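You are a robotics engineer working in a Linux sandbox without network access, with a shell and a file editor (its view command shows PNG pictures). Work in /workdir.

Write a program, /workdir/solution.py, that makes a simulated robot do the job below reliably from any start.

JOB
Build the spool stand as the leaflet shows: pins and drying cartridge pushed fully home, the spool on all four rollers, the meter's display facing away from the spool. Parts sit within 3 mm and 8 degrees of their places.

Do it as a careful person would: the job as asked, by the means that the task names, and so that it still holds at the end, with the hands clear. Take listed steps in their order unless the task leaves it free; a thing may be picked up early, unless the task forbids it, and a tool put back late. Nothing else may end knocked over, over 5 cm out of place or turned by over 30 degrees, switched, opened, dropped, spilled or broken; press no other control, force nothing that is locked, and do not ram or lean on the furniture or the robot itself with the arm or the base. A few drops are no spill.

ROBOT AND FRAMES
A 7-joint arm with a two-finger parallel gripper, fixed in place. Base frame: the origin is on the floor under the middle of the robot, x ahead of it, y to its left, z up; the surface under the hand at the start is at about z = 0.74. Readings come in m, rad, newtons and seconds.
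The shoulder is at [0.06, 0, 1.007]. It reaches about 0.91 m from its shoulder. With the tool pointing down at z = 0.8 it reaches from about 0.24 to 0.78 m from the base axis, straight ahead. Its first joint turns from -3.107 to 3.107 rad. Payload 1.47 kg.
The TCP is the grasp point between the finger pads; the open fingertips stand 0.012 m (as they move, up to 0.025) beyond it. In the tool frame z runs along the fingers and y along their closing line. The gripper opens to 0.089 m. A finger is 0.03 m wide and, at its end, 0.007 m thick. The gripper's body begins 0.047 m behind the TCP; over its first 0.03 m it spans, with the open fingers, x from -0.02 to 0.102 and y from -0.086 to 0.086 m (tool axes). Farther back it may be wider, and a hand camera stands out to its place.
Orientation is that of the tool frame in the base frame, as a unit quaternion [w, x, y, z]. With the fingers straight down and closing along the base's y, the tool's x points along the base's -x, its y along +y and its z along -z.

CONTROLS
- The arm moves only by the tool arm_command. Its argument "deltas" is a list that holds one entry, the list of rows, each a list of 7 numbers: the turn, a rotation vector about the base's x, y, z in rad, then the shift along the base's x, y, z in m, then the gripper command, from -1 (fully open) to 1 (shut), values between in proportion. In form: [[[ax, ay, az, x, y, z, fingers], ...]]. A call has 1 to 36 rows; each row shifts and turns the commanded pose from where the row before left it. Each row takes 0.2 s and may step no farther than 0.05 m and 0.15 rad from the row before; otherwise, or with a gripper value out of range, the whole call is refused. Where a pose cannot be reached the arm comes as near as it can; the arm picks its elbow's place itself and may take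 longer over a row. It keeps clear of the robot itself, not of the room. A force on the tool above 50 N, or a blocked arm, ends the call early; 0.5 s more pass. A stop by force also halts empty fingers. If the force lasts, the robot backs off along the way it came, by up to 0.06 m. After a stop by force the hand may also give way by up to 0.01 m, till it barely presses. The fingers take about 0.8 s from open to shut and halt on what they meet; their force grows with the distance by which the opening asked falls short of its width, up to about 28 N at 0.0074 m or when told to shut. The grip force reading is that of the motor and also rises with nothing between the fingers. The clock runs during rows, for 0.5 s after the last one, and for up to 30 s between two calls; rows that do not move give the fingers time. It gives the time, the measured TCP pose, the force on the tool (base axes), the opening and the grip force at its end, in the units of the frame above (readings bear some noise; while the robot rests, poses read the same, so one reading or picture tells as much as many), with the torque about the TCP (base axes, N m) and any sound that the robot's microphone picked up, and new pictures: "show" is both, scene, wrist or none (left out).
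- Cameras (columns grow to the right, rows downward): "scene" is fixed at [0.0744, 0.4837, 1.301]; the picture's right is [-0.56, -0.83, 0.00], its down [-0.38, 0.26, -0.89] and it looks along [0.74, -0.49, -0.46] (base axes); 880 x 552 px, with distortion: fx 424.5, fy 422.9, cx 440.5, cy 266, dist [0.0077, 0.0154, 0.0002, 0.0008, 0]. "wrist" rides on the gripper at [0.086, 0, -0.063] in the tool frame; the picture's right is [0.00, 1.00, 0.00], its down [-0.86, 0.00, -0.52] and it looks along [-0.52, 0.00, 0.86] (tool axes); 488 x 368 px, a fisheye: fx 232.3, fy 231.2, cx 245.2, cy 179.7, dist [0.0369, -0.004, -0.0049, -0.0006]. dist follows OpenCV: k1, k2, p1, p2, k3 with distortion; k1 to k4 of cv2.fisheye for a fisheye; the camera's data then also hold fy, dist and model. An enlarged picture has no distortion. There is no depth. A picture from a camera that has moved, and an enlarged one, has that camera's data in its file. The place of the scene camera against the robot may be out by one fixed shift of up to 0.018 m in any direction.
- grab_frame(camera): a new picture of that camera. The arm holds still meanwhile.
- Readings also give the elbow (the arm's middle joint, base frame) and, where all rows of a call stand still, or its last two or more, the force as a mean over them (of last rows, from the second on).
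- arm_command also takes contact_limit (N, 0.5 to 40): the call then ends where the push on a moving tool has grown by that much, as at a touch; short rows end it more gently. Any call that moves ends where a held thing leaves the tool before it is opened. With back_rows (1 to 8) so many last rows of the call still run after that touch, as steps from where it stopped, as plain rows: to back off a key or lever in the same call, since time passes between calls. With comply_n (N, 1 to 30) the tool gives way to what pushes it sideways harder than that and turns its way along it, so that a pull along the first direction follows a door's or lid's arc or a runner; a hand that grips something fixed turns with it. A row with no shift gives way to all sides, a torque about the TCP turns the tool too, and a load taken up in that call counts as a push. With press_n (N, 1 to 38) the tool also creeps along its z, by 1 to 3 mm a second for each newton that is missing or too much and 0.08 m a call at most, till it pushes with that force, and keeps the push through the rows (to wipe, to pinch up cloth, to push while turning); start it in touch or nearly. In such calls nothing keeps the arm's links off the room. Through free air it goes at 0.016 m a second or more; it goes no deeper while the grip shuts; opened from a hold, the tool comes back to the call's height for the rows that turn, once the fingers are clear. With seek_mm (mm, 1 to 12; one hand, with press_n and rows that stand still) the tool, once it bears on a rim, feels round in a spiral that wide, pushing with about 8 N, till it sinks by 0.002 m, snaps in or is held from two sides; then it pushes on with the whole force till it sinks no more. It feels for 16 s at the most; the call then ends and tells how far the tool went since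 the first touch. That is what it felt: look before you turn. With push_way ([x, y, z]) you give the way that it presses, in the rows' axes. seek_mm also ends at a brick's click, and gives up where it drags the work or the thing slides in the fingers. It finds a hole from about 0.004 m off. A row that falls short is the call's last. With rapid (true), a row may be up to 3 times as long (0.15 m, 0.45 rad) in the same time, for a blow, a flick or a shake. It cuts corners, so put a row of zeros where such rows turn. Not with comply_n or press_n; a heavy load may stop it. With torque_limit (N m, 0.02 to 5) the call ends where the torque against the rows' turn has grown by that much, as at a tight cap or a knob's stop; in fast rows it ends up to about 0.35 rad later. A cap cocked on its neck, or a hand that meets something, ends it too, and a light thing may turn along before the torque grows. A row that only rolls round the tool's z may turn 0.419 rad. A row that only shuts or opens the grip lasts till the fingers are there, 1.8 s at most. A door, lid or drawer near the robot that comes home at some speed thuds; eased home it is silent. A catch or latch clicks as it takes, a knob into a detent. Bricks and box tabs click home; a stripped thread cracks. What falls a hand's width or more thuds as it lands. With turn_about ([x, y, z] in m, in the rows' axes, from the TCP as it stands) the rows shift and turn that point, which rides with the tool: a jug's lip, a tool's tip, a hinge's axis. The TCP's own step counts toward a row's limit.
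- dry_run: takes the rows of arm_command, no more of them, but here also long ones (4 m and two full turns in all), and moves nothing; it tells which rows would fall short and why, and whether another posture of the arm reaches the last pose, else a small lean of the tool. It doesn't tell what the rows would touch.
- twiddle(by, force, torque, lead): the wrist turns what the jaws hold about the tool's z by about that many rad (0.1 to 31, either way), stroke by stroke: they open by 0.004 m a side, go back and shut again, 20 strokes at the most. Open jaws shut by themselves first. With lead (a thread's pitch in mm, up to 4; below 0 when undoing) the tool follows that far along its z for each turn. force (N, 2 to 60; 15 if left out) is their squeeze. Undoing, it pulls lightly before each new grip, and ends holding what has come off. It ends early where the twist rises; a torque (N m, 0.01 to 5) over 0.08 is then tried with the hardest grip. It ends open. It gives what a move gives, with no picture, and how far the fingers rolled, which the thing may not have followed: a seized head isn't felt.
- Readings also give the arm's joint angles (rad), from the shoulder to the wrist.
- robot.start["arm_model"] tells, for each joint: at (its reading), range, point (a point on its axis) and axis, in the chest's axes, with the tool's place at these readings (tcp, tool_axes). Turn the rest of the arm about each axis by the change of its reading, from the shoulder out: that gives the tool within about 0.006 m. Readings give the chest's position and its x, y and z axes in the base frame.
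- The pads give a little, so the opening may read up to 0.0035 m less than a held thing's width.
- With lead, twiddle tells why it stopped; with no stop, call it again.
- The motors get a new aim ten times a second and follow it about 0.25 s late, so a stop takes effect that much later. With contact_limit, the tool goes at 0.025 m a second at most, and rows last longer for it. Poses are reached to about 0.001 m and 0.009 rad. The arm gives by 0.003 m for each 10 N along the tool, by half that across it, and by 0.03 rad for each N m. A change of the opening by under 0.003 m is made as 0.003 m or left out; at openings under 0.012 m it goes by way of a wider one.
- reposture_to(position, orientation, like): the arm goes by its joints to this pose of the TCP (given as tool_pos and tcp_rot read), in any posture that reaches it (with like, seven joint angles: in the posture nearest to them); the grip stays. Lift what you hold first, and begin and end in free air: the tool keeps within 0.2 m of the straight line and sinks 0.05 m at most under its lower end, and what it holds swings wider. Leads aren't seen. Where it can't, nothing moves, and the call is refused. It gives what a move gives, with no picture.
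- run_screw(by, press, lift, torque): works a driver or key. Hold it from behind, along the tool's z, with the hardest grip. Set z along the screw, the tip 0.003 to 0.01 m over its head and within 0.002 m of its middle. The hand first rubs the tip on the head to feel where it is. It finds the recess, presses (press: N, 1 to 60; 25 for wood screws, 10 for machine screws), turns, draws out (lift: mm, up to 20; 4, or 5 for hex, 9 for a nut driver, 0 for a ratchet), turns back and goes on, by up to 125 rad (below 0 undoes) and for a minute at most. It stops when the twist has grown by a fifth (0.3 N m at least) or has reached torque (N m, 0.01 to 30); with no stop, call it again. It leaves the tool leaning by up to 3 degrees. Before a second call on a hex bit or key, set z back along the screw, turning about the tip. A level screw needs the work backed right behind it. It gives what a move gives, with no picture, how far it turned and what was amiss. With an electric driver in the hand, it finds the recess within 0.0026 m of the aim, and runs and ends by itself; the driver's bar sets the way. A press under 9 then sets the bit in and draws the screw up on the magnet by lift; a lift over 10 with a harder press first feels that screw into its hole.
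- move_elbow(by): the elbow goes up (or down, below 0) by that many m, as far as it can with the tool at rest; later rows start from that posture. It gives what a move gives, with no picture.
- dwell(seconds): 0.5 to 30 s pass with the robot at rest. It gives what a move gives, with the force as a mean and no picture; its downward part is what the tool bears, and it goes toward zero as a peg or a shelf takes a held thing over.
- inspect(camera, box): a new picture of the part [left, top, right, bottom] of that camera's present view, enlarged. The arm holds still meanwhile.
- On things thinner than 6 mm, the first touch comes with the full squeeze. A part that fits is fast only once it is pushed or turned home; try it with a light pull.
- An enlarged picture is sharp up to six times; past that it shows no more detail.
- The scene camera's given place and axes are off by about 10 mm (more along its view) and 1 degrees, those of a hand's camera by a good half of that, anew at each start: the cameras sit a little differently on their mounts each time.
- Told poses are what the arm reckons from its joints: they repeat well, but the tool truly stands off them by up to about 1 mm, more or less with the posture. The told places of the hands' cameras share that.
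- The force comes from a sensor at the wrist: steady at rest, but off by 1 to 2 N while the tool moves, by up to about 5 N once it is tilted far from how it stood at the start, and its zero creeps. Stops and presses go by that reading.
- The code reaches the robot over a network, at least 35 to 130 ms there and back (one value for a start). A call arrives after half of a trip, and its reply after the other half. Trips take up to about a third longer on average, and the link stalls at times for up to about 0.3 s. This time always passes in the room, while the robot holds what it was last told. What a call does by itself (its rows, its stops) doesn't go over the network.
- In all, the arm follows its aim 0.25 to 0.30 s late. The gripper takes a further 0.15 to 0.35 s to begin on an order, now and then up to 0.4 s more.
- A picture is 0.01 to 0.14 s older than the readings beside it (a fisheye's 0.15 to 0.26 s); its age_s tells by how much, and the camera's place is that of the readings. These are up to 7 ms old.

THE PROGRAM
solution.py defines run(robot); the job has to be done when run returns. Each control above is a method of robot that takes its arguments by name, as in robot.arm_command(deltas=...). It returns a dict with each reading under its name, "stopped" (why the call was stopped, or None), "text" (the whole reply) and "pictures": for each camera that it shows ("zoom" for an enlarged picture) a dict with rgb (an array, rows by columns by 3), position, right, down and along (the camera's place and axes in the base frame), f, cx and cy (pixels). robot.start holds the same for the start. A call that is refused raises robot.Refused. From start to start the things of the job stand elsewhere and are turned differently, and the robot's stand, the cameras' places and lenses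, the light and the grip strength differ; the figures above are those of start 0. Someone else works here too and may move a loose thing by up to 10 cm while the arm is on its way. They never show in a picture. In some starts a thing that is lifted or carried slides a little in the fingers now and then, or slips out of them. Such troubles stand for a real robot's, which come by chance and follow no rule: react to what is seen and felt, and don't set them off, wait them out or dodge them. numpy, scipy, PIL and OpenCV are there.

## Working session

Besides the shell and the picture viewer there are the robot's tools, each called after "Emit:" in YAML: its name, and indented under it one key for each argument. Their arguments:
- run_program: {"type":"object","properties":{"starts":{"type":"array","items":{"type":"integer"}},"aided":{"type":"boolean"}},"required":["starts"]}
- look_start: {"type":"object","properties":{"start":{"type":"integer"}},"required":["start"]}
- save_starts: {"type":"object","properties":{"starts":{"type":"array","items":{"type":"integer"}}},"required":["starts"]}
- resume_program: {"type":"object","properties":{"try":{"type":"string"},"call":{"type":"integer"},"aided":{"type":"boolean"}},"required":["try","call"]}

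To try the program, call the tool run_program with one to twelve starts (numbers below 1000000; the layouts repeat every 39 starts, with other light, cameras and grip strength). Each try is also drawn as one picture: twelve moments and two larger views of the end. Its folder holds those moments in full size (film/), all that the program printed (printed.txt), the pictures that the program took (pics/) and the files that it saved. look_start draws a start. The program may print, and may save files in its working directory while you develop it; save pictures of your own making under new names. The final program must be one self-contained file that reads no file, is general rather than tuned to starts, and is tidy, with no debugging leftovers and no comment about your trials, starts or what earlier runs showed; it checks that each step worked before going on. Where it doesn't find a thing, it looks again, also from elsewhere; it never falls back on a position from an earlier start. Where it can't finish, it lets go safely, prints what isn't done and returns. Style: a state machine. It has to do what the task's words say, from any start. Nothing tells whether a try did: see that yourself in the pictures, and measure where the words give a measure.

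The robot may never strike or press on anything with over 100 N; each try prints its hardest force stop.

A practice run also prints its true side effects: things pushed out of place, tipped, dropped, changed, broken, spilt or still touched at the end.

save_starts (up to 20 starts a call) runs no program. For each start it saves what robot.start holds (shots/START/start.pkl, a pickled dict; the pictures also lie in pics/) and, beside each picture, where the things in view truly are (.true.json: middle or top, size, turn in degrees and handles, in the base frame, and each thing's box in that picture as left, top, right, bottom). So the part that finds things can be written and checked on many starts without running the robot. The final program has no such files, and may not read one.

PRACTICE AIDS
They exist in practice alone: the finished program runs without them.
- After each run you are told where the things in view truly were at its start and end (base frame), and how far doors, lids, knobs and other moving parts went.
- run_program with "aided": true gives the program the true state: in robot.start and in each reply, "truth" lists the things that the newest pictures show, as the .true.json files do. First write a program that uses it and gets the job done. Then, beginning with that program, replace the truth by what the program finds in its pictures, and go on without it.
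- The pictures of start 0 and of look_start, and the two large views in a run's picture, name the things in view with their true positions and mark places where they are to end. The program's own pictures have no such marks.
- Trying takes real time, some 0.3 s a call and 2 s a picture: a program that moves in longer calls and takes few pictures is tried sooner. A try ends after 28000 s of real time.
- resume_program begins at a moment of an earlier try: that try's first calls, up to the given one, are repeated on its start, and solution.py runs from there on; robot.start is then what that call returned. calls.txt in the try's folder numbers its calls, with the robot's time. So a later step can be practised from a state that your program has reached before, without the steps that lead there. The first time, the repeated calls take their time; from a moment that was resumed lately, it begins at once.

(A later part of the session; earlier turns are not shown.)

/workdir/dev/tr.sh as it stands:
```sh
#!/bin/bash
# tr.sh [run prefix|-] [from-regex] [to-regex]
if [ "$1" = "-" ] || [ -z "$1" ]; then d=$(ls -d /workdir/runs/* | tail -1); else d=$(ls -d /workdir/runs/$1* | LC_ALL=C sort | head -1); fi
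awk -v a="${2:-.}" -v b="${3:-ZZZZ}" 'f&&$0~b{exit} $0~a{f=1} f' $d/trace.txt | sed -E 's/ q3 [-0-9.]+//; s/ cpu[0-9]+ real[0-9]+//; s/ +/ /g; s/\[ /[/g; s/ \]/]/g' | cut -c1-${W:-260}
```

```bash
cd /workdir; W=165 dev/tr.sh 042_start146 "== reach cartridge" | grep -v "^ #.*identify\|settled" | head -90
```

```text
== reach cartridge c331
 c332 t613 1 [254.9 378.7 957.4] e [-0.5 0.6 -0.3] 9 F [0.1, -0.3, 0.1] w36.0/0 q7 -1.7 
 c333 t620 31 [581.2 318.8 982.5] e [0.5 0.2 -0.2] 10 F [0.4, -1.1, -0.3] w36.0/0 q7 1.5 
 c334 t627 5 [580.8 319. 833.7] e [0.1 0.4 0.1] 9 F [0.6, -0.8, -0.2] w36.0/0 q7 1.5 
 #172 refit cartridge [551.3 359.1 775.3] [-0. -0. 125.7] d [-0.3 -0.1 -0.5 0.2 0.1 0.4] m0.68 s0.92 c0.64 seen0.89 = 1.25
== grasp cartridge c335
 c336 t630 6 [572.5 328.8 784.4] e [-0.3 -0.2 -0.4] 9 F [0.5, -0.8, 0.3] w36.0/0 q7 1.5 
 c337 t631 1 [572.8 328.8 784.5] e [0. -0.2 -0.3] 9 F [0.9, -0.8, 0.0] w24.0/17 q7 1.5 
== lift cartridge c337 held [-33.3 0. 18.7] [180. -15. 180.]
 c338 t633 4 [572.7 329.3 804.7] e [-0.1 0.3 -0.1] 9 F [0.2, -0.8, -0.8] w24.0/18 q7 1.5 
 #173 sight_held cartridge [551.2 359.7 795.4] [0.1 -0.1 125.5] d [-0.1 0.2 0.1 0.6 0.4 5.2] m0.83 s0.84 c0.60 seen0.70 = 1.14
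== carry cartridge c339 held [-33.5 -0. 18.7] [-179.9 -15. 179.7]
 c341 t644 48 [203.8 292.1 970.] e [0.4 0.2 -0.1] 8 F [-0.6, -0.3, -0.4] w23.6/18 q7 -2.2 
 c343 t651 4 [203. 291.9 862.5] e [-0.4 -0. -0.1] 4 F [-0.8, -0.1, 0.0] w23.6/17 q7 -2.4 
== align cartridge c343 held [-33.5 -0. 18.7] [-179.9 -15. 179.7]
 #174 sight_held cartridge [223.3 323.4 853.2] [-9.9 -0. 60.] d [0.1 0.1 -0.1 -2.4 1.4 0.5] m0.59 s0.80 c0.45 seen0.70 = 1.02
 #175 sight_held cartridge [223.9 324.2 852.5] [-9.9 0.8 59.9] d [0.7 1.8 1.7 45.5 -26.3 9.7] m0.68 s0.78 c0.43 seen0.69 = 0.99
 #176 sight_held cartridge [224.6 325.8 854.4] [-10. -7.1 61.1] d [-0.4 0.2 2.7 15.5 -9. 1.] m0.92 s0.73 c0.60 seen0.68 = 1.03
 #177 sight_base base [233.2 390.4 740.1] [-0. -0. -119.5] d [-0. -0.1 0.1 0.1 0.2 -3.3] m1.47 s0.92 c0.98 seen0.48 = 1.40
 #178 sight_fitted spool [255.1 378.2 854.6] [-0. 0.1 -119.6] d [0.1 0.1 -0.1 1. -0.6 -1.4] m0.82 s0.97 c0.95 seen0.25 = 1.45
 c346 t656 2 [207.3 297.1 864.1] e [0.2 -0.5 -0.1] 6 F [-0.7, -0.2, -0.1] w23.6/18 q7 -2.4 
 #179 sight_held cartridge [227.4 328.8 854.7] [-9.9 0.1 60.7] d [0.1 0. -0.1 -1.8 1. 1.4] m0.61 s0.72 c0.44 seen0.69 = 0.93
 #180 sight_held cartridge [228.1 330.5 855.1] [-10. -3.9 61.6] d [0.9 1. -2.3 -0.1 0.1 5.8] m1.04 s0.74 c0.67 seen0.68 = 1.08
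 #181 sight_held cartridge [228.1 330.5 855.1] [-10. -3.9 61.6] d [1.1 0.7 -3.6 -29.9 16.9 -0.3] m0.95 s0.75 c0.67 seen0.68 = 1.08
 #182 sight_base base [233.4 390.6 740.2] [-0. -0. -119.4] d [0.1 0.2 0.2 0.3 0.5 -33.1] m0.95 s0.93 c0.98 seen0.46 = 1.42
 #183 sight_fitted spool [255.3 378.4 854.9] [-0. 0. -119.5] d [0.1 0.1 0.1 0.1 -0.1 -0.3] m0.66 s0.87 c0.87 seen0.22 = 1.31
== slide_in cartridge c347 held [-35.6 0.1 19.] [-179.8 -11.1 179.3]
 c348 t662 2 [207.9 299.3 867.5] e [-0.2 -0.1 0.6] 6 F [-0.5, -0.4, -0.4] w23.6/18 q7 -2.5 
 c349 t663 4 [212.8 308.3 866.7] e [-0.6 -0.5 -0.2] 6 F [-0.7, -0.2, 0.2] w23.6/18 q7 -2.5 
 #184 sight_base base [233.4 390.7 740.2] [-0. 0. -119.5] d [-0. 0. 0.2 0.2 0.3 -1.1] m1.41 s0.93 c0.97 seen0.44 = 1.42
 #185 sight_fitted spool [255.8 379.4 855.] [-0. 0.6 -119.3] d [0.7 1.1 0.2 9.1 -5.1 3.5] m0.98 s0.89 c0.81 seen0.33 = 1.30
 #186 sight_held cartridge [234. 340.6 855.] [-10. 0. 60.4] d [-0. -0. 0. 0.6 -0.3 0.4] m0.55 s0.62 c0.44 seen0.59 = 0.84
 #187 sight_held cartridge [233.6 339.5 854.2] [-10. 4.6 59.6] d [-0.4 -0. 1.7 -9.5 5.4 -1.9] m0.59 s0.83 c0.45 seen0.63 = 1.05
 c351 t666 5 [204.6 292.9 866.5] e [-0.1 -0.5 -0.2] 6 F [-0.6, 0.1, -0.3] w23.6/18 q7 -2.5 
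== carry cartridge c351 held [-34.3 0.1 19.7] [-179.8 -15.7 179.3]
 c352 t668 6 [204.8 293.3 1050.2] e [0.1 -0.1 0.2] 3 F [-0.4, -0.2, -0.3] w23.6/17 q7 -2.5 
 c354 t671 23 [211.8 322.1 1070.2] e [0. 0. 0.] 0 F [-1.0, -0.3, 0.1] w23.6/18 q7 -3.1 STOP out of reach, approached as far as the arm can: row 9 (row 9: joint 7 at 
== survey cartridge c355 held [-34.3 0.1 19.7] [-179.8 -15.7 179.3]
 c356 t673 2 [210.9 323.2 1069.8] e [-0.9 1.1 -0.4] 3 F [-0.7, -0.2, 0.0] w23.6/18 q7 -3.1 
 c358 t674 15 [211. 323.1 1069.8] e [0. 0. 0.] 0 F [-0.7, -0.2, 0.0] w23.6/18 q7 -3.1 STOP out of reach, approached as far as the arm can: row 1 (row 1: joint 7 at i
== survey cartridge c359 held [-34.3 0.1 19.7] [-179.8 -15.7 179.3]
 c360 t675 2 [211. 323.1 1069.9] e [0. 0. 0.1] 0 F [-0.8, -0.3, -0.1] w23.6/17 q7 -3.1 
 c362 t676 15 [211. 323.1 1069.9] e [0. 0. 0.] 0 F [-0.8, -0.3, -0.1] w23.6/18 q7 -3.1 STOP out of reach, approached as far as the arm can: row 1 (row 1: joint 7 at 
== survey cartridge c363 held [-34.3 0.1 19.7] [-179.8 -15.7 179.3]
 detour 29
 c364 t677 29 [211. 322.5 1091.] e [0. 0. 0.] 0 F [-0.7, 0.1, 0.1] w23.6/18 q7 -3.1 STOP out of reach, approached as far as the arm can: row 3 (row 3: the arm would 
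 c365 t679 2 [194.7 297.8 1090.5] e [0.1 0.4 -0.5] 2 F [-0.8, -0.1, 0.0] w23.6/18 q7 -3.0 
 detour 29
 c367 t684 29 [139.2 348.1 1124.8] e [0. 0. 0.] 0 F [-0.5, -0.3, 0.1] w23.6/17 q7 -3.1 STOP out of reach, approached as far as the arm can: row 14 (row 14: the arm w
 c368 t686 2 [128.4 320.2 1124.9] e [0.3 -0. 0.1] 2 F [-0.8, -0.3, -0.1] w23.6/18 q7 -2.9 
 detour 27
 c370 t691 27 [159.5 344.5 1149.3] e [0. 0. 0.] 0 F [-0.7, -0.6, -0.6] w23.6/17 q7 -3.1 STOP out of reach, approached as far as the arm can: row 14 (row 14: joint 7 
 c371 t693 2 [146.5 317. 1149.5] e [-0.4 -0.3 0.2] 2 F [-0.6, -0.4, -0.2] w23.6/17 q7 -2.9 
 detour 26
 c373 t698 26 [233.8 291. 1161.7] e [0. 0. 0.] 0 F [-0.9, -0.3, 0.0] w23.6/18 q7 -3.1 STOP out of reach, approached as far as the arm can: row 15 (row 15: the arm wo
 c374 t700 2 [214.8 267.6 1162.] e [-0.2 0. 0.3] 0 F [-0.5, -0.1, -0.1] w23.6/18 q7 -2.9 
 detour 29
 c376 t705 29 [311.1 178.4 1167.4] e [0. 0. 0.] 0 F [-0.7, -0.1, 0.1] w23.6/18 q7 -3.1 STOP out of reach, approached as far as the arm can: row 18 (row 18: the arm w
 c377 t707 2 [285.3 163.1 1168.1] e [0.2 -0.4 0.7] 2 F [-0.6, -0.2, 0.1] w23.6/18 q7 -2.9 
== survey cartridge c378 held [-34.3 0.1 19.7] [-179.8 -15.7 179.3]
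 detour 32
 c379 t711 32 [196.5 216. 1175.8] e [0. 0. 0.] 0 F [-0.6, -0.7, -0.3] w23.6/18 q7 -3.1 STOP out of reach, approached as far as the arm can: row 11 (row 11: the arm w
 c380 t713 2 [176.4 194.1 1176.2] e [0.1 0.3 0.4] 3 F [-0.6, -0.6, -0.2] w23.6/18 q7 -3.0 
 detour 32
 c382 t719 32 [195.4 289.9 1173.1] e [0. 0. 0.] 0 F [-0.7, -0.9, -0.2] w23.6/18 q7 -3.1 STOP out of reach, approached as far as the arm can: row 20 (row 20: the arm 
 c383 t721 2 [178.6 264.4 1173.5] e [0. -0.6 0.4] 9 F [-0.4, -0.4, -0.1] w23.6/17 q7 -2.9 
 detour 28
 c385 t726 28 [263.1 253.7 1175.2] e [0. 0. 0.] 0 F [-0.7, -0.6, -0.1] w23.6/18 q7 -3.1 STOP out of reach, approached as far as the arm can: row 17 (row 17: the arm 
 c386 t728 2 [241.6 232.3 1174.5] e [0.1 -0.6 -0.7] 3 F [-0.4, -0.5, 0.1] w23.6/18 q7 -2.9 
== survey cartridge c387 held [-34.3 0.1 19.7] [-179.8 -15.7 179.3]
 detour 28
 c388 t731 28 [195.4 250.6 1189.8] e [0. 0. 0.] 0 F [-0.4, -0.8, -0.1] w23.6/17 q7 -3.1 STOP out of reach, approached as far as the arm can: row 7 (row 7: the arm wo
 c389 t733 2 [177.3 227.4 1190.5] e [0.3 0.5 0.7] 1 F [-0.4, -0.8, -0.5] w23.6/18 q7 -3.0 
 detour 32
 c391 t739 32 [152.7 319.3 1181.5] e [0. 0. 0.] 0 F [-0.5, -1.0, -0.4] w23.6/18 q7 -3.1 STOP out of reach, approached as far as the arm can: row 19 (row 19: joint 7 
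 c392 t741 2 [139.7 292.9 1182.] e [-0.1 0.7 0.5] 3 F [-0.2, -1.0, -0.4] w23.6/18 q7 -2.9 
 detour 27
 c394 t746 27 [201.4 307. 1183.4] e [0. 0. 0.] 0 F [-0.2, -0.7, -0.5] w23.6/18 q7 -3.1 STOP out of reach, approached as far as the arm can: row 15 (row 15: the arm w
 c395 t748 2 [185.1 281.7 1183.4] e [0.2 -0.2 0.] 3 F [-0.2, -0.7, -0.5] w23.6/17 q7 -2.9 
 detour 28
 c397 t753 28 [287.2 224.2 1178.] e [0. 0. 0.] 0 F [-0.9, -0.4, 0.0] w23.6/17 q7 -3.1 STOP out of reach, approached as far as the arm can: row 17 (row 17: the arm wo
 c398 t755 2 [263.5 206.2 1177.6] e [-0.1 0.5 -0.4] 2 F [-0.4, -0.6, -0.4] w23.6/18 q7 -3.0 
== survey cartridge c399 held [-34.3 0.1 19.7] [-179.8 -15.7 179.3]
 detour 30
 c400 t758 30 [203.9 233.5 1189.7] e [0. 0. 0.] 0 F [-0.5, -0.9, -0.1] w23.6/18 q7 -3.1 STOP out of reach, approached as far as the arm can: row 8 (row 8: the arm wo
 c401 t760 2 [184.6 211.5 1189.6] e [0.4 0.6 -0.1] 2 F [-0.7, -0.6, -0.2] w23.6/17 q7 -3.0 
 detour 32
 c403 t766 32 [118.2 313.6 1182.4] e [0. 0. 0.] 0 F [-0.1, -1.2, -0.3] w23.6/18 q7 -3.1 STOP out of reach, approached as far as the arm can: row 18 (row 18: the arm 
 c404 t768 2 [107.6 285.3 1182.6] e [0. -0.2 0.2] 3 F [-0.3, -0.5, -0.4] w23.6/17 q7 -2.9 
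 detour 28
```

```bash
cd /workdir; wc -l src/*.py; ls
```

```text
   112 src/a_geometry.py
   207 src/b_shapes.py
   309 src/c_vision.py
   155 src/d_arm.py
   130 src/e_parts.py
   354 src/f_world.py
   196 src/g_eyes.py
   521 src/h_job.py
  1984 total
build.py
dev
pics
runs
shots
solution.py
src
start0
```

```bash
cd /workdir; cat src/d_arm.py src/f_world.py
```

```text
# ---------------------------------------------------------------- the arm

WIDEST = 0.0888


class Chain:
    """The arm's joints, used with the elbow up and the wrist kept short of where it would flip over."""

    def __init__(self, start):
        model = start["arm_model"]
        chest = pose(np.array(start["chest axes"]).T, start["chest position"])
        self.zero, self.limits = np.array(model["at"]), np.array(model["range"])
        self.limits[4], self.limits[5, 0] = (-1.7, 1.7), 0.12
        self.points = apply(chest, model["point"])
        self.axes = np.array([unit(chest[:3, :3] @ axis) for axis in model["axis"]])
        self.tool = chest @ pose(turn(turn_of(np.array(model["tool_axes"]).T)), model["tcp"])
        self.shoulder = self.points[1]

    def forward(self, joints):
        """The tool's pose, a point on each joint's axis, and those axes."""
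        T, points, axes = np.eye(4), np.zeros((7, 3)), np.zeros((7, 3))
        for k, (point, axis, by) in enumerate(zip(self.points, self.axes, joints - self.zero)):
            points[k], axes[k] = apply(T, point), T[:3, :3] @ axis
            R = turn(axis * by)
            T = T @ pose(R, point - R @ point)
        return T @ self.tool, points, axes

    def bearing(self, point):
        return heading(point - self.shoulder)

    def within_reach(self, T):
        return norm(T[:3, 3] - 0.247 * T[:3, 2] - self.shoulder) < 0.725 and norm(T[:2, 3]) > 0.25

    def has_spare(self, joints, spare):
        """Whether all joints have some travel (rad) left, and the arm is short of being stretched out."""
        travel = np.minimum(joints - self.limits[:, 0], self.limits[:, 1] - joints).min()
        return travel > spare and norm(self.forward(joints)[1][4] - self.shoulder) < 0.647 - 0.06 * spare

    def solve(self, T, spare=0.15):
        """Joint angles that reach a tool pose with some travel to spare, or None."""
        if not self.within_reach(T):
            return None
        joints = np.array([self.bearing(T[:3, 3] - 0.15 * T[:3, 2]), 0.1, 0, 2.1, 0, 1.0, 0])
        here = self.forward(joints)[0]
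        x = swing(T[:3, 2], here[:3, 2]) @ T[:3, 0]
        joints[6] = math.atan2(x @ here[:3, 1], x @ here[:3, 0])
        free = [0, 1, 3, 4, 5, 6]
        for _ in range(25):
            here, points, axes = self.forward(joints)
            miss = change(here, T) * [1, 1, 1, 0.3, 0.3, 0.3]
            if norm(miss) < 1e-3:
                joints[6] = wrap(joints[6])
                return joints if self.has_spare(joints, spare) else None
            rates = np.c_[np.cross(axes, here[:3, 3] - points), 0.3 * axes][free]
            step = np.linalg.solve(rates @ rates.T + 1e-4 * np.eye(6), rates @ miss)
            joints[free] += step / max(1.0, abs(step).max() / 0.5)
        return None


class Arm:
    """Moves the tool through poses and keeps track of the pose that it was last sent to."""

    def __init__(self, robot):
        self.robot = robot
        self.chain = Chain(robot.start)
        self.reading = robot.start
        self.aim = self.tool
        self.fingers = -1.0

    @property
    def tool(self):
        w, x, y, z = self.reading["tcp_rot"]
        return pose(Rotation.from_quat([x, y, z, w]).as_matrix(), self.reading["tool_pos"])

    @property
    def joints(self):
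        return np.array(self.reading["joint angles"])

    @property
    def opening(self):
        return self.reading["opening"]

    @property
    def tangled(self):
        """Whether the arm has left its working posture."""
        return self.joints[5] < 0 or abs(self.joints[4]) > 2.2 or abs(self.joints[2]) > 1.5

    def send(self, poses, **options):
        """Runs a row to each of the poses; tells whether all of them ran."""
        for first in range(0, len(poses), 36):
            path, rows = [self.aim], []
            for T in poses[first:first + 36]:
                step = np.round(change(path[-1], T), 4)
                path.append(nudged(path[-1], step))
                rows.append([*step[3:].tolist(), *step[:3].tolist(), self.fingers])
            self.reading = self.robot.arm_command(deltas=[rows], **options)
            if self.reading["stopped"]:
                self.aim = self.nearest(path)
                return False
            if not near(self.tool, path[-1], 0.006, 0.05):
                self.aim = self.tool
                return False
            self.aim = path[-1]
        return True

    def nearest(self, path):
        tool = self.tool
        poses = path[:1] + [T for a, b in zip(path, path[1:]) for T in between(a, b, apart(a, b)[0] / 10 + 1e-5, 0.01)]
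        return min(poses, key=lambda T: norm(change(T, tool) * [1, 1, 1, 0.1, 0.1, 0.1]))

    def move(self, *goals, step=0.04, **options):
        poses = [T for a, b in zip((self.aim, *goals), goals) for T in between(a, b, step)]
        return self.send(poses + poses[-1:], **options)

    def seek(self, way, force, width):
        """Presses along a direction and feels round for the opening."""
        self.send([self.aim] * 3, press_n=force, seek_mm=width, push_way=way.tolist())
        self.aim = self.tool

    def shift(self, way, **options):
        return self.move(moved(self.aim, way), **options)

    def set_opening(self, width):
        self.fingers = float(np.clip(1 - 2 * width / WIDEST, -1, 1))
        self.send([self.aim])

    def squeeze(self, width):
        """Closes on something of a known width, no harder than it takes to hold it firmly."""
        for by in (0.0033, 0.0065):
            self.set_opening(width - by)
            if self.reading["grip_force"] > 13:
                break

    def rise(self, towards):
        """Goes straight up, and then into the working posture, high over the table on the side of a point."""
        self.shift(Z * max(0, 1.05 - self.aim[2, 3]))
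        T = viewpoint(outward(towards) * 0.47 + Z * TABLE, heading(towards), 0.54, 0.46)
        x, y, z, w = Rotation.from_matrix(T[:3, :3]).as_quat().tolist()
        goal = dict(position=T[:3, 3].tolist(), orientation=[w, x, y, z], like=self.chain.solve(T).tolist())
        try:
            self.reading = self.robot.reposture_to(**goal)
        except self.robot.Refused:
            self.move(T)
            self.reading = self.robot.reposture_to(**goal)
        self.aim = self.tool

    def raise_elbow(self):
        """Brings the elbow back up if it has swung to one side."""
        shoulder, wrist = self.chain.shoulder, self.chain.forward(self.joints)[1][4]
        line = unit(wrist - shoulder)
        if abs(unit(np.cross(line, self.reading["elbow"] - shoulder)) @ unit(Z - line * line[2])) > 0.28:
            self.reading = self.robot.move_elbow(by=0.3)
            self.aim = self.tool


# ---------------------------------------------------------------- the work place and ways through it

FAR = 0.02
STAND_OFF = 0.05
HOVER = 0.012
REGRASP = 20
TILT = 0.6


class Thing:
    """A loose part: it lies in one of its usual ways (settled), perhaps in its holder, or anyhow."""

    def __init__(self, kind, T, settled=False, stored=False):
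        self.kind, self.T, self.settled, self.stored = kind, T, settled, stored
        self.front_known = True

    def holder(self):
        return [(self.kind.holder, level(self.T[:3, 3], heading(self.T[:3, 0])))] if self.stored else []


def backed(T, distance):
    """A tool pose drawn back along the fingers."""
    return moved(T, -distance * T[:3, 2])


def lean_cost(T):
    lean = angle(T[:3, 2], -Z)
    return (lean / 0.55) ** 2 if lean < 1.2 else math.inf


def gap_between(shape, T, solids):
    """The least distance, up to FAR, from a shape to the table and to some solids."""
    least = min(FAR, apply(T, shape.hull)[:, 2].min() - TABLE)
    for other, place in solids:
        there = inv(place) @ T
        if least > 0 and norm(apply(there, shape.middle) - other.middle) < shape.radius + other.radius + FAR:
            for a, b, b_in_a in ((other, shape, there), (shape, other, inv(there))):
                points = apply(b_in_a, b.sparse)
                points = points[((points > a.hull.min(0) - FAR) & (points < a.hull.max(0) + FAR)).all(1)]
                least = a.gaps(points, FAR).min(initial=least) if len(points) else least
    return least


def standing_cost(kind, grip):
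    """The cost of setting a part upright on the bare table with a grip."""
    T = pose(kind.rests[0].rotation, Z * (TABLE + kind.rests[0].height * MM)) @ grip.T
    return lean_cost(T) if min(gap_between(shape, T, []) for shape in hand_shapes(40)) > MM else math.inf


class Relief:
    """A height map of the table and some solids, all grown by a margin."""
    CELL = 0.003
    STEPS = np.arange(-1.2, 1.2, CELL) + CELL / 2

    def __init__(self, solids, margin):
        self.heights = np.full((len(self.STEPS),) * 2, TABLE + margin)
        for shape, T in solids:
            for corners, planes in zip(shape.corners, shape.planes):
                corners, (a, b, c, d) = apply(T, corners), (planes @ inv(T)).T
                xs, ys = map(slice, self.cells(corners.min(0) - margin), self.cells(corners.max(0) + margin) + 1)
                c = np.where(abs(c) < 1e-6, 1e-6, c)
                z = (margin - d - self.STEPS[xs, None, None] * a - self.STEPS[ys, None] * b) / c
                top, bottom = z[..., c > 0].min(-1), z[..., c < 0].max(-1)
                self.heights[xs, ys] = np.maximum(self.heights[xs, ys], np.where(top > bottom, top, 0))

    def cells(self, points):
        return np.clip(np.round((points[..., :2] - self.STEPS[0]) / self.CELL), 0, len(self.STEPS) - 1).astype(int)

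    def under(self, points):
        cells = self.cells(points)
        return self.heights[cells[..., 0], cells[..., 1]]


class World:
    """Where things are believed to be, and where the hand can go among them."""

    def __init__(self, chain):
        self.chain = chain
        self.base = self.leaflet = self.table = None
        self.loose, self.empty_holders, self.bare_spots = [], [], []
        self.seated = {}

    def built(self, without=None):
        """The base and the parts on it, as shapes with their poses."""
        parts = [(step.kind.shape, self.base @ self.seated[step.name]) for step in STEPS
                 if step.name in self.seated and step is not without]
        return [] if self.base is None else [(BASE, self.base)] + parts

    def around(self):
        """All else on the table, as shapes with their poses."""
        leaflet = [] if self.leaflet is None else [(LEAFLET, self.leaflet)]
        holders = [holder for thing in self.loose for holder in thing.holder()] + self.empty_holders
        return leaflet + holders + [(thing.kind.shape, thing.T) for thing in self.loose]

    def solids(self):
        return self.built() + self.around()

    def partly_in(self, step, T):
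        """Whether a part at T has entered the seat of a step."""
        goal = self.goal(step)
        way, offset = goal[:3, 0] if step.kind.pushed else -Z, (goal - T)[:3, 3]
        return norm(np.cross(offset, way)) < 0.003 and offset @ way < step.kind.entry - 0.003

    def floors(self, point):
        """The heights of what a part near a point may be lying on."""
        on_base = bool((abs(apply(inv(self.base), point)[:2]) < [0.07, 0.11]).all())
        on_holder = any(norm((T[:3, 3] - point)[:2]) < 0.09 for _, T in self.empty_holders)
        return TABLE + np.array([0] + [PLATE_Z] * on_base + [HOLDER_PLATE] * on_holder) * MM

    def inland(self, point):
        """How far a point lies inside the table's edge."""
        return cv2.pointPolygonTest(self.table, (float(point[0]), float(point[1])), True)

    def unlikely(self, kind, point):
        """Whether a patch of a kind's colour may well be the table's edge, or a shadow on another part's holder."""
        spot = [(*point[:2], TABLE + 0.002)]
        return self.inland(point) < 0.015 or not kind.holder and any(
            shape.gaps(apply(inv(T), spot), FAR)[0] < 0.008 for shape, T in self.around())

    def goal(self, step):
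        """Where a step's part belongs; the cartridge goes by where the spool really sits."""
        if step.kind is CARTRIDGE and "spool" in self.seated:
            return self.base @ self.seated["spool"] @ inv(STEPS[-2].seat) @ step.seat
        return self.base @ step.seat

    def hides(self, point, eye):
        """Whether something tall stands in or near a line of sight."""
        return any(shape.crosses(apply(inv(T), [point]), apply(inv(T), eye), 0.3, 0.015)[0]
                   for shape, T in self.solids() if shape in (LEAFLET, SPOOL.shape, GUIDE.shape))

    def gaps(self, T, opening, solids):
        hand = hand_shapes(round(opening / MM))
        return gap_between(hand.fingers, T, solids), gap_between(hand.bulk, T, solids)

    def clearance(self, T, opening, load):
        """The least gap that the hand leaves at a pose, with a load (a shape and its pose in the hand) if given."""
        solids = self.solids()
        return min(*self.gaps(T, opening, solids), gap_between(load[0], T @ load[1], solids) if load else FAR)

    def strain(self, T, opening, back):
        """The cost of working at a tool pose that is come to from a little way back; infinite if it can't be."""
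        if apply(T, hand_shapes(round(opening / MM)).fingers.hull)[:, 2].min() < TABLE + 0.5 * MM:
            return math.inf
        postures = [self.chain.solve(there, spare=0.05) for there in (moved(T, back + Z * 0.03), moved(T, back), T)]
        if any(joints is None for joints in postures):
            return math.inf
        solids = self.solids()
        fingers, bulk = np.min([self.gaps(moved(T, back * t), opening, solids) for t in (0, 0.5, 1)], axis=0)
        if fingers < 0.3 * MM or bulk < 1.5 * MM:
            return math.inf
        twisted, stretched = (postures[-1][6] / 3) ** 4, max(0, 1.0 - postures[-1][3])
        tight = fingers < 0.8 * MM or bulk < 3 * MM or not all(self.chain.has_spare(j, 0.17) for j in postures)
        blind = self.hides(apply(T, Z * 0.025), apply(T, MOUNT[:3, 3]))
        return 0.3 * twisted + 0.5 * stretched + 0.6 * (1 - bulk / FAR) ** 2 + 0.6 * blind + 4 * tight

    def cheapest(self, poses, opening, back=lambda T: -STAND_OFF * T[:3, 2], limit=math.inf):
        """Of some tool poses, the best one to work at and its cost; no pose if all cost more than the limit."""
        best = None
        for T in sorted(poses, key=lean_cost):
            if lean_cost(T) >= limit:
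                break
            cost = lean_cost(T) + self.strain(T, opening, back(T))
            if cost < limit:
                best, limit = T, cost
        return best, (math.inf if best is None else limit)

    def placing(self, kind, goal, held, opening, limit=math.inf):
        """The best tool pose that brings a part, held so in the hand, to a goal."""
        way = goal[:3, 0] if kind.pushed else -Z
        return self.cheapest([goal @ twin @ inv(held) for twin in kind.twins], opening,
                             lambda T: -way * (kind.entry + HOVER), limit)

    def grasping(self, thing, goal):
        """The best grip that takes a part, its tool pose, and the cost.

        The cost counts a REGRASP if the grip can't go on to the goal, and two if it can't even set the part upright.
        """
        kind, best, limit = thing.kind, (None, None), math.inf
        upright = kind.like(thing.T, level((0, 0, 0), heading(thing.T[:3, 0])))
        for grip in kind.grips:
            poses = [upright @ twin @ grip.T for twin in kind.twins]
            T, cost = self.cheapest(poses, grip.opening, limit=limit - grip.cost)
            if T is not None:
                cost += grip.cost
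                placing = self.placing(kind, goal, inv(grip.T), grip.opening, limit - cost)[1]
                cost += min(placing, REGRASP + min(standing_cost(kind, grip), REGRASP))
                if cost < limit:
                    best, limit = (grip, T), cost
        return *best, limit

    def squeezing(self, step, short):
        """The best tool pose to squeeze home a part that is so short of its seat, the cost, and the opening for it."""
        goal, squeezes = self.goal(step), step.kind.squeezes
        opening = min(WIDEST, squeezes[0].width + 1.25 * short + 0.007)
        shift = -goal[:3, 0] * short / 2 - Z * (tip_depth(squeezes[0].width) - tip_depth(opening))
        return *self.cheapest([moved(goal @ grip.T, shift) for grip in squeezes], opening), opening

    def shifted(self, shift):
        """A copy in which the base stands somewhere else."""
        trial = copy.copy(self)
        trial.base, trial.seated = moved(self.base, shift), dict(self.seated)
        return trial

    def hardship(self, shift):
        """The mean cost of the work still to do on the base, if it were shifted so, give or take a little."""
        total = 0.0
        for error in (X, Y, -X, -Y):
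            trial = self.shifted(shift + 0.007 * error)
            for step in (step for step in STEPS if step.name not in self.seated):
                kind, least = step.kind, REGRASP
                taken = [thing for thing in trial.loose if thing.kind is kind]
                trial.loose = [thing for thing in trial.loose if thing not in taken]
                trial.empty_holders = trial.empty_holders + [holder for thing in taken for holder in thing.holder()]
                for grip in kind.grips[:12]:
                    cost = trial.placing(kind, trial.goal(step), inv(grip.T), grip.opening, least - grip.cost)[1]
                    least = min(least, cost + grip.cost)
                total += least + (min(trial.squeezing(step, 0.002)[1], 5) if kind.pushed else 0)
                trial.seated[step.name] = step.seat
        return total / 4

    def drawing(self):
        """A short slide for the base and the grip for it, if it stands barely within reach or too near to something."""
        best, least, others = None, self.hardship(np.zeros(3)) - 1.5, self.around()
        relief, inland = Relief(others, 0.008), min(0.13, self.inland(self.base[:3, 3]))
        holds = GUIDED_GRIPS if "guide" in self.seated else BASE_GRIPS
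        for length, yaw in itertools.product((0.03, 0.045, 0.015), np.radians([0, -40, 40, -80, 80, -130, 130, 180])):
            shift = turn(Z * yaw) @ outward(self.base[:3, 3]) * -length
            trial = self.shifted(shift)
            free = (relief.under(apply(trial.base, BASE.sparse)).max() < TABLE + 0.009
                    and gap_between(BASE, moved(self.base, shift / 2), others) > MM
                    and self.inland(trial.base[:3, 3]) > inland)
            if least > 3.5 and free and (cost := self.hardship(shift)) < least:
                costs = [grip.cost + max(world.cheapest([world.base @ grip.T], grip.opening)[1] for world in (self, trial))
                         for grip in holds]
                if min(costs) < math.inf:
                    best, least = (shift, holds[np.argmin(costs)]), cost
        return best

    def layings(self, kind, held, opening):
        """Ways to lay a held part on bare table: the part as it would lie, and the tool's pose.

        A pin may be let go with its tip raised, as it then sinks down by itself.
        """
        handy = outward(self.base[:3, 3]) * 0.45
        spots = [spot for spot in self.bare_spots if norm(spot[:2]) > 0.33 and self.inland(spot) > 0.09
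                 and all(norm((spot - thing.T[:3, 3])[:2]) > 0.05 + thing.kind.shape.radius for thing in self.loose)]
        flips = [turn(Z * flip) for flip in ((0, math.pi) if kind is METER else (0,))]
        ways = [(rest, flip, 0) for rest in kind.rests for flip in flips]
        ways += [(kind.rests[1], UPRIGHT, 0.85)] if kind is PIN else []
        for spot in sorted(spots, key=lambda spot: norm((spot - handy)[:2]))[:24:4]:
            for (rest, flip, raised), yaw in itertools.product(ways, np.radians(np.arange(0, 360, 45))):
                there = level(spot + Z * rest.height * MM, yaw) @ pose(rest.rotation @ flip)
                goal = there @ pose(turn(Y * -raised))
                goal = moved(goal, Z * (TABLE + 0.003 - apply(goal, kind.shape.hull)[:, 2].min()))
                T = self.cheapest([goal @ twin @ inv(held) for twin in kind.twins], opening)[0]
                if T is not None and gap_between(kind.shape, moved(goal, Z * FAR), self.solids()) > 0.01:
                    yield Thing(kind, there, True), T

    def turning(self, start, goal, roll):
        """The tool's turn to a goal, from the last joint's angle roll: about the upright, and in its own axes."""
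        joints = self.chain.solve(goal, spare=0)
        spin = wrap(self.chain.bearing(goal[:3, 3]) - self.chain.bearing(start[:3, 3])) - (joints[6] - roll)
        D = goal[:3, :3] @ start[:3, :3].T
        spin += wrap(math.atan2(D[1, 0] - D[0, 1], D[0, 0] + D[1, 1]) - spin)
        return spin, turn_of(start[:3, :3].T @ turn(-Z * spin) @ goal[:3, :3])

    def route(self, start, goal, opening, load, roll):
        """Poses that lead up, across and down to a goal, as low as is clear."""
        spin, rest = self.turning(start, goal, roll)

        def clear(T, margin, laden):
            return self.clearance(T, opening, laden and load) > margin

        def pull(T):
            """How far a pose has to be drawn towards the robot to be well within reach."""
            return next((by for by in np.arange(0, 0.24, 0.02)
                         if self.chain.solve(moved(T, (0.01 - by) * outward(T[:3, 3])), spare=0) is not None), 0.06)

        lowest = max(start[2, 3], goal[2, 3])
        for height in np.arange(lowest, max(lowest, 1.12) + 0.01, 0.025):
            a, b = np.r_[start[:2, 3], height], np.r_[goal[:2, 3], height]
            count = 2 + int(max(norm(b - a) / 0.035, (abs(spin) + norm(rest)) / 0.135))
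            across = []
            for t in np.linspace(0, 1, count):
                place = a + t * (b - a)
                place[:2] *= max(1.0, min(0.32, norm(a[:2]), norm(b[:2])) / norm(place[:2]))
                across.append(pose(turn(Z * spin * t) @ start[:3, :3] @ turn(rest * t), place))
            pulls = (np.array([pull(T) for T in across]) - 0.02 * abs(np.subtract.outer(*[range(count)] * 2))).max(1)
            across = [moved(T, -by * outward(T[:3, 3])) for T, by in zip(across, pulls)]
            if (all(self.chain.solve(T, spare=0) is not None and clear(T, 0.015, True) for T in across)
                    and all(clear(T, 0, norm((T - start)[:2, 3]) > MM) for T in between(start, across[0], 0.02))
                    and all(clear(T, 0, True) for T in between(across[-1], goal, 0.02))):
                return across + [goal]
        return None

    def detour(self, start, goal, opening, load):
        """Poses that lead to a goal by any free way, found by growing branches from both ends to random poses."""
        lifted = between(start, moved(start, Z * 0.03), 0.015)
        margin = np.clip(min(self.clearance(T, opening, load) for T in (lifted[-1], goal)) - MM, 2 * MM, 0.01)
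        trees, random = ([lifted], [[goal]]), np.random.default_rng(0)

        def free(T):
            return self.chain.solve(T, spare=0.05) is not None and self.clearance(T, opening, load) > margin

        def grow(tree, target):
            path = min(tree, key=lambda path: np.dot(apart(path[-1], target), [1, 0.1]))
            tree.append(path + list(itertools.takewhile(free, between(path[-1], target, 0.015))))
            return tree[-1][-1]

        for n in range(200):
            place = (start + random.random() * (goal - start))[:3, 3] + random.normal([0, 0, 0.08], 0.07)
            lean = turn(unit(np.cross(place, Z)) * random.uniform(0, 0.6))
            end = grow(trees[n % 2], pose(lean @ hand_down(random.uniform(-math.pi, math.pi)), place))
            if max(apart(grow(trees[1 - n % 2], end), end)) < MM:
                return trees[0][-1] + trees[1][-1][::-1]
        return None

    def low_route(self, start, goal, opening, load, roll):
        """Poses that carry a load just over the table, round or over what is in the way, so that it can't fall far.

        A roller is tilted on the way where the arm allows it: if it fell, it would topple rather than roll off.
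        """
        relief, (spin, rest) = Relief(self.solids(), 0.005 + 0.2 * load[0].radius), self.turning(start, goal, roll)
        hand, way = hand_shapes(round(opening / MM)), (goal - start)[:3, 3]
        shares = np.linspace(0, 1, 24 + int(max(norm(way) / 0.005, (abs(spin) + norm(rest)) / 0.05)))
        body, ways = np.vstack([hand.fingers.sparse, hand.bulk.sparse, apply(load[1], load[0].sparse)]), []

        def rotation(t, tilt):
            return turn(Z * spin * t) @ start[:3, :3] @ turn(rest * t) @ turn(Y * tilt * min(1, 8 * t, 8 - 8 * t))

        for tilt in (0, TILT, -TILT) if load[0] is ROLLER.shape else (0,):
            rotations = np.array([rotation(t, tilt) for t in shares])
            turned = np.array([norm(turn_of(b @ a.T)) for a, b in zip(rotations, rotations[1:])])
            points = body @ rotations.transpose(0, 2, 1)
            for bow, skew in [(0, 1), *itertools.product(norm(way) * np.linspace(-0.6, 0.6, 10), (0.6, 1, 1.7))]:
                places = start[:3, 3] + np.outer(shares, way)
                places += np.outer(bow * np.sin(math.pi * shares ** skew), unit(np.cross(Z, way)))
                least = (relief.under(points + places[:, None]) - points[..., 2]).max(1) + 0.003
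                least[[0, -1]] = np.maximum(least[[0, -1]], places[[0, -1], 2])
                run = np.r_[0, np.cumsum(np.maximum(norm(np.diff(places[:, :2], axis=0), axis=1), 0.05 * turned))]
                places[:, 2] = (least - 1.5 * abs(run[:, None] - run)).max(1)
                rows = np.maximum(norm(np.diff(places, axis=0), axis=1) / 0.018, turned / 0.13)
                falls = places[:, 2] + points[..., 2].min(1) - TABLE
                brink = np.exp([-max(0, self.inland(place)) / 0.05 for place in places])
                risk = (3 * falls + brink) * (0.4 if tilt else 1)
                ways.append((rows @ risk[1:], tilt, places, np.r_[0, np.cumsum(rows)]))
        for _, tilt, places, rows in sorted(ways, key=lambda way: way[0]):
            picks = np.interp(np.linspace(0, rows[-1], 2 + int(rows[-1])), rows, shares)
            path = [pose(rotation(t, tilt), [np.interp(t, shares, c) for c in places.T]) for t in picks]
            if all(self.chain.solve(T, spare=0.2 if tilt else 0.03) is not None for T in path[1:-1]):
                return between(start, path[0], 0.008) + path + [goal]
        return None
```

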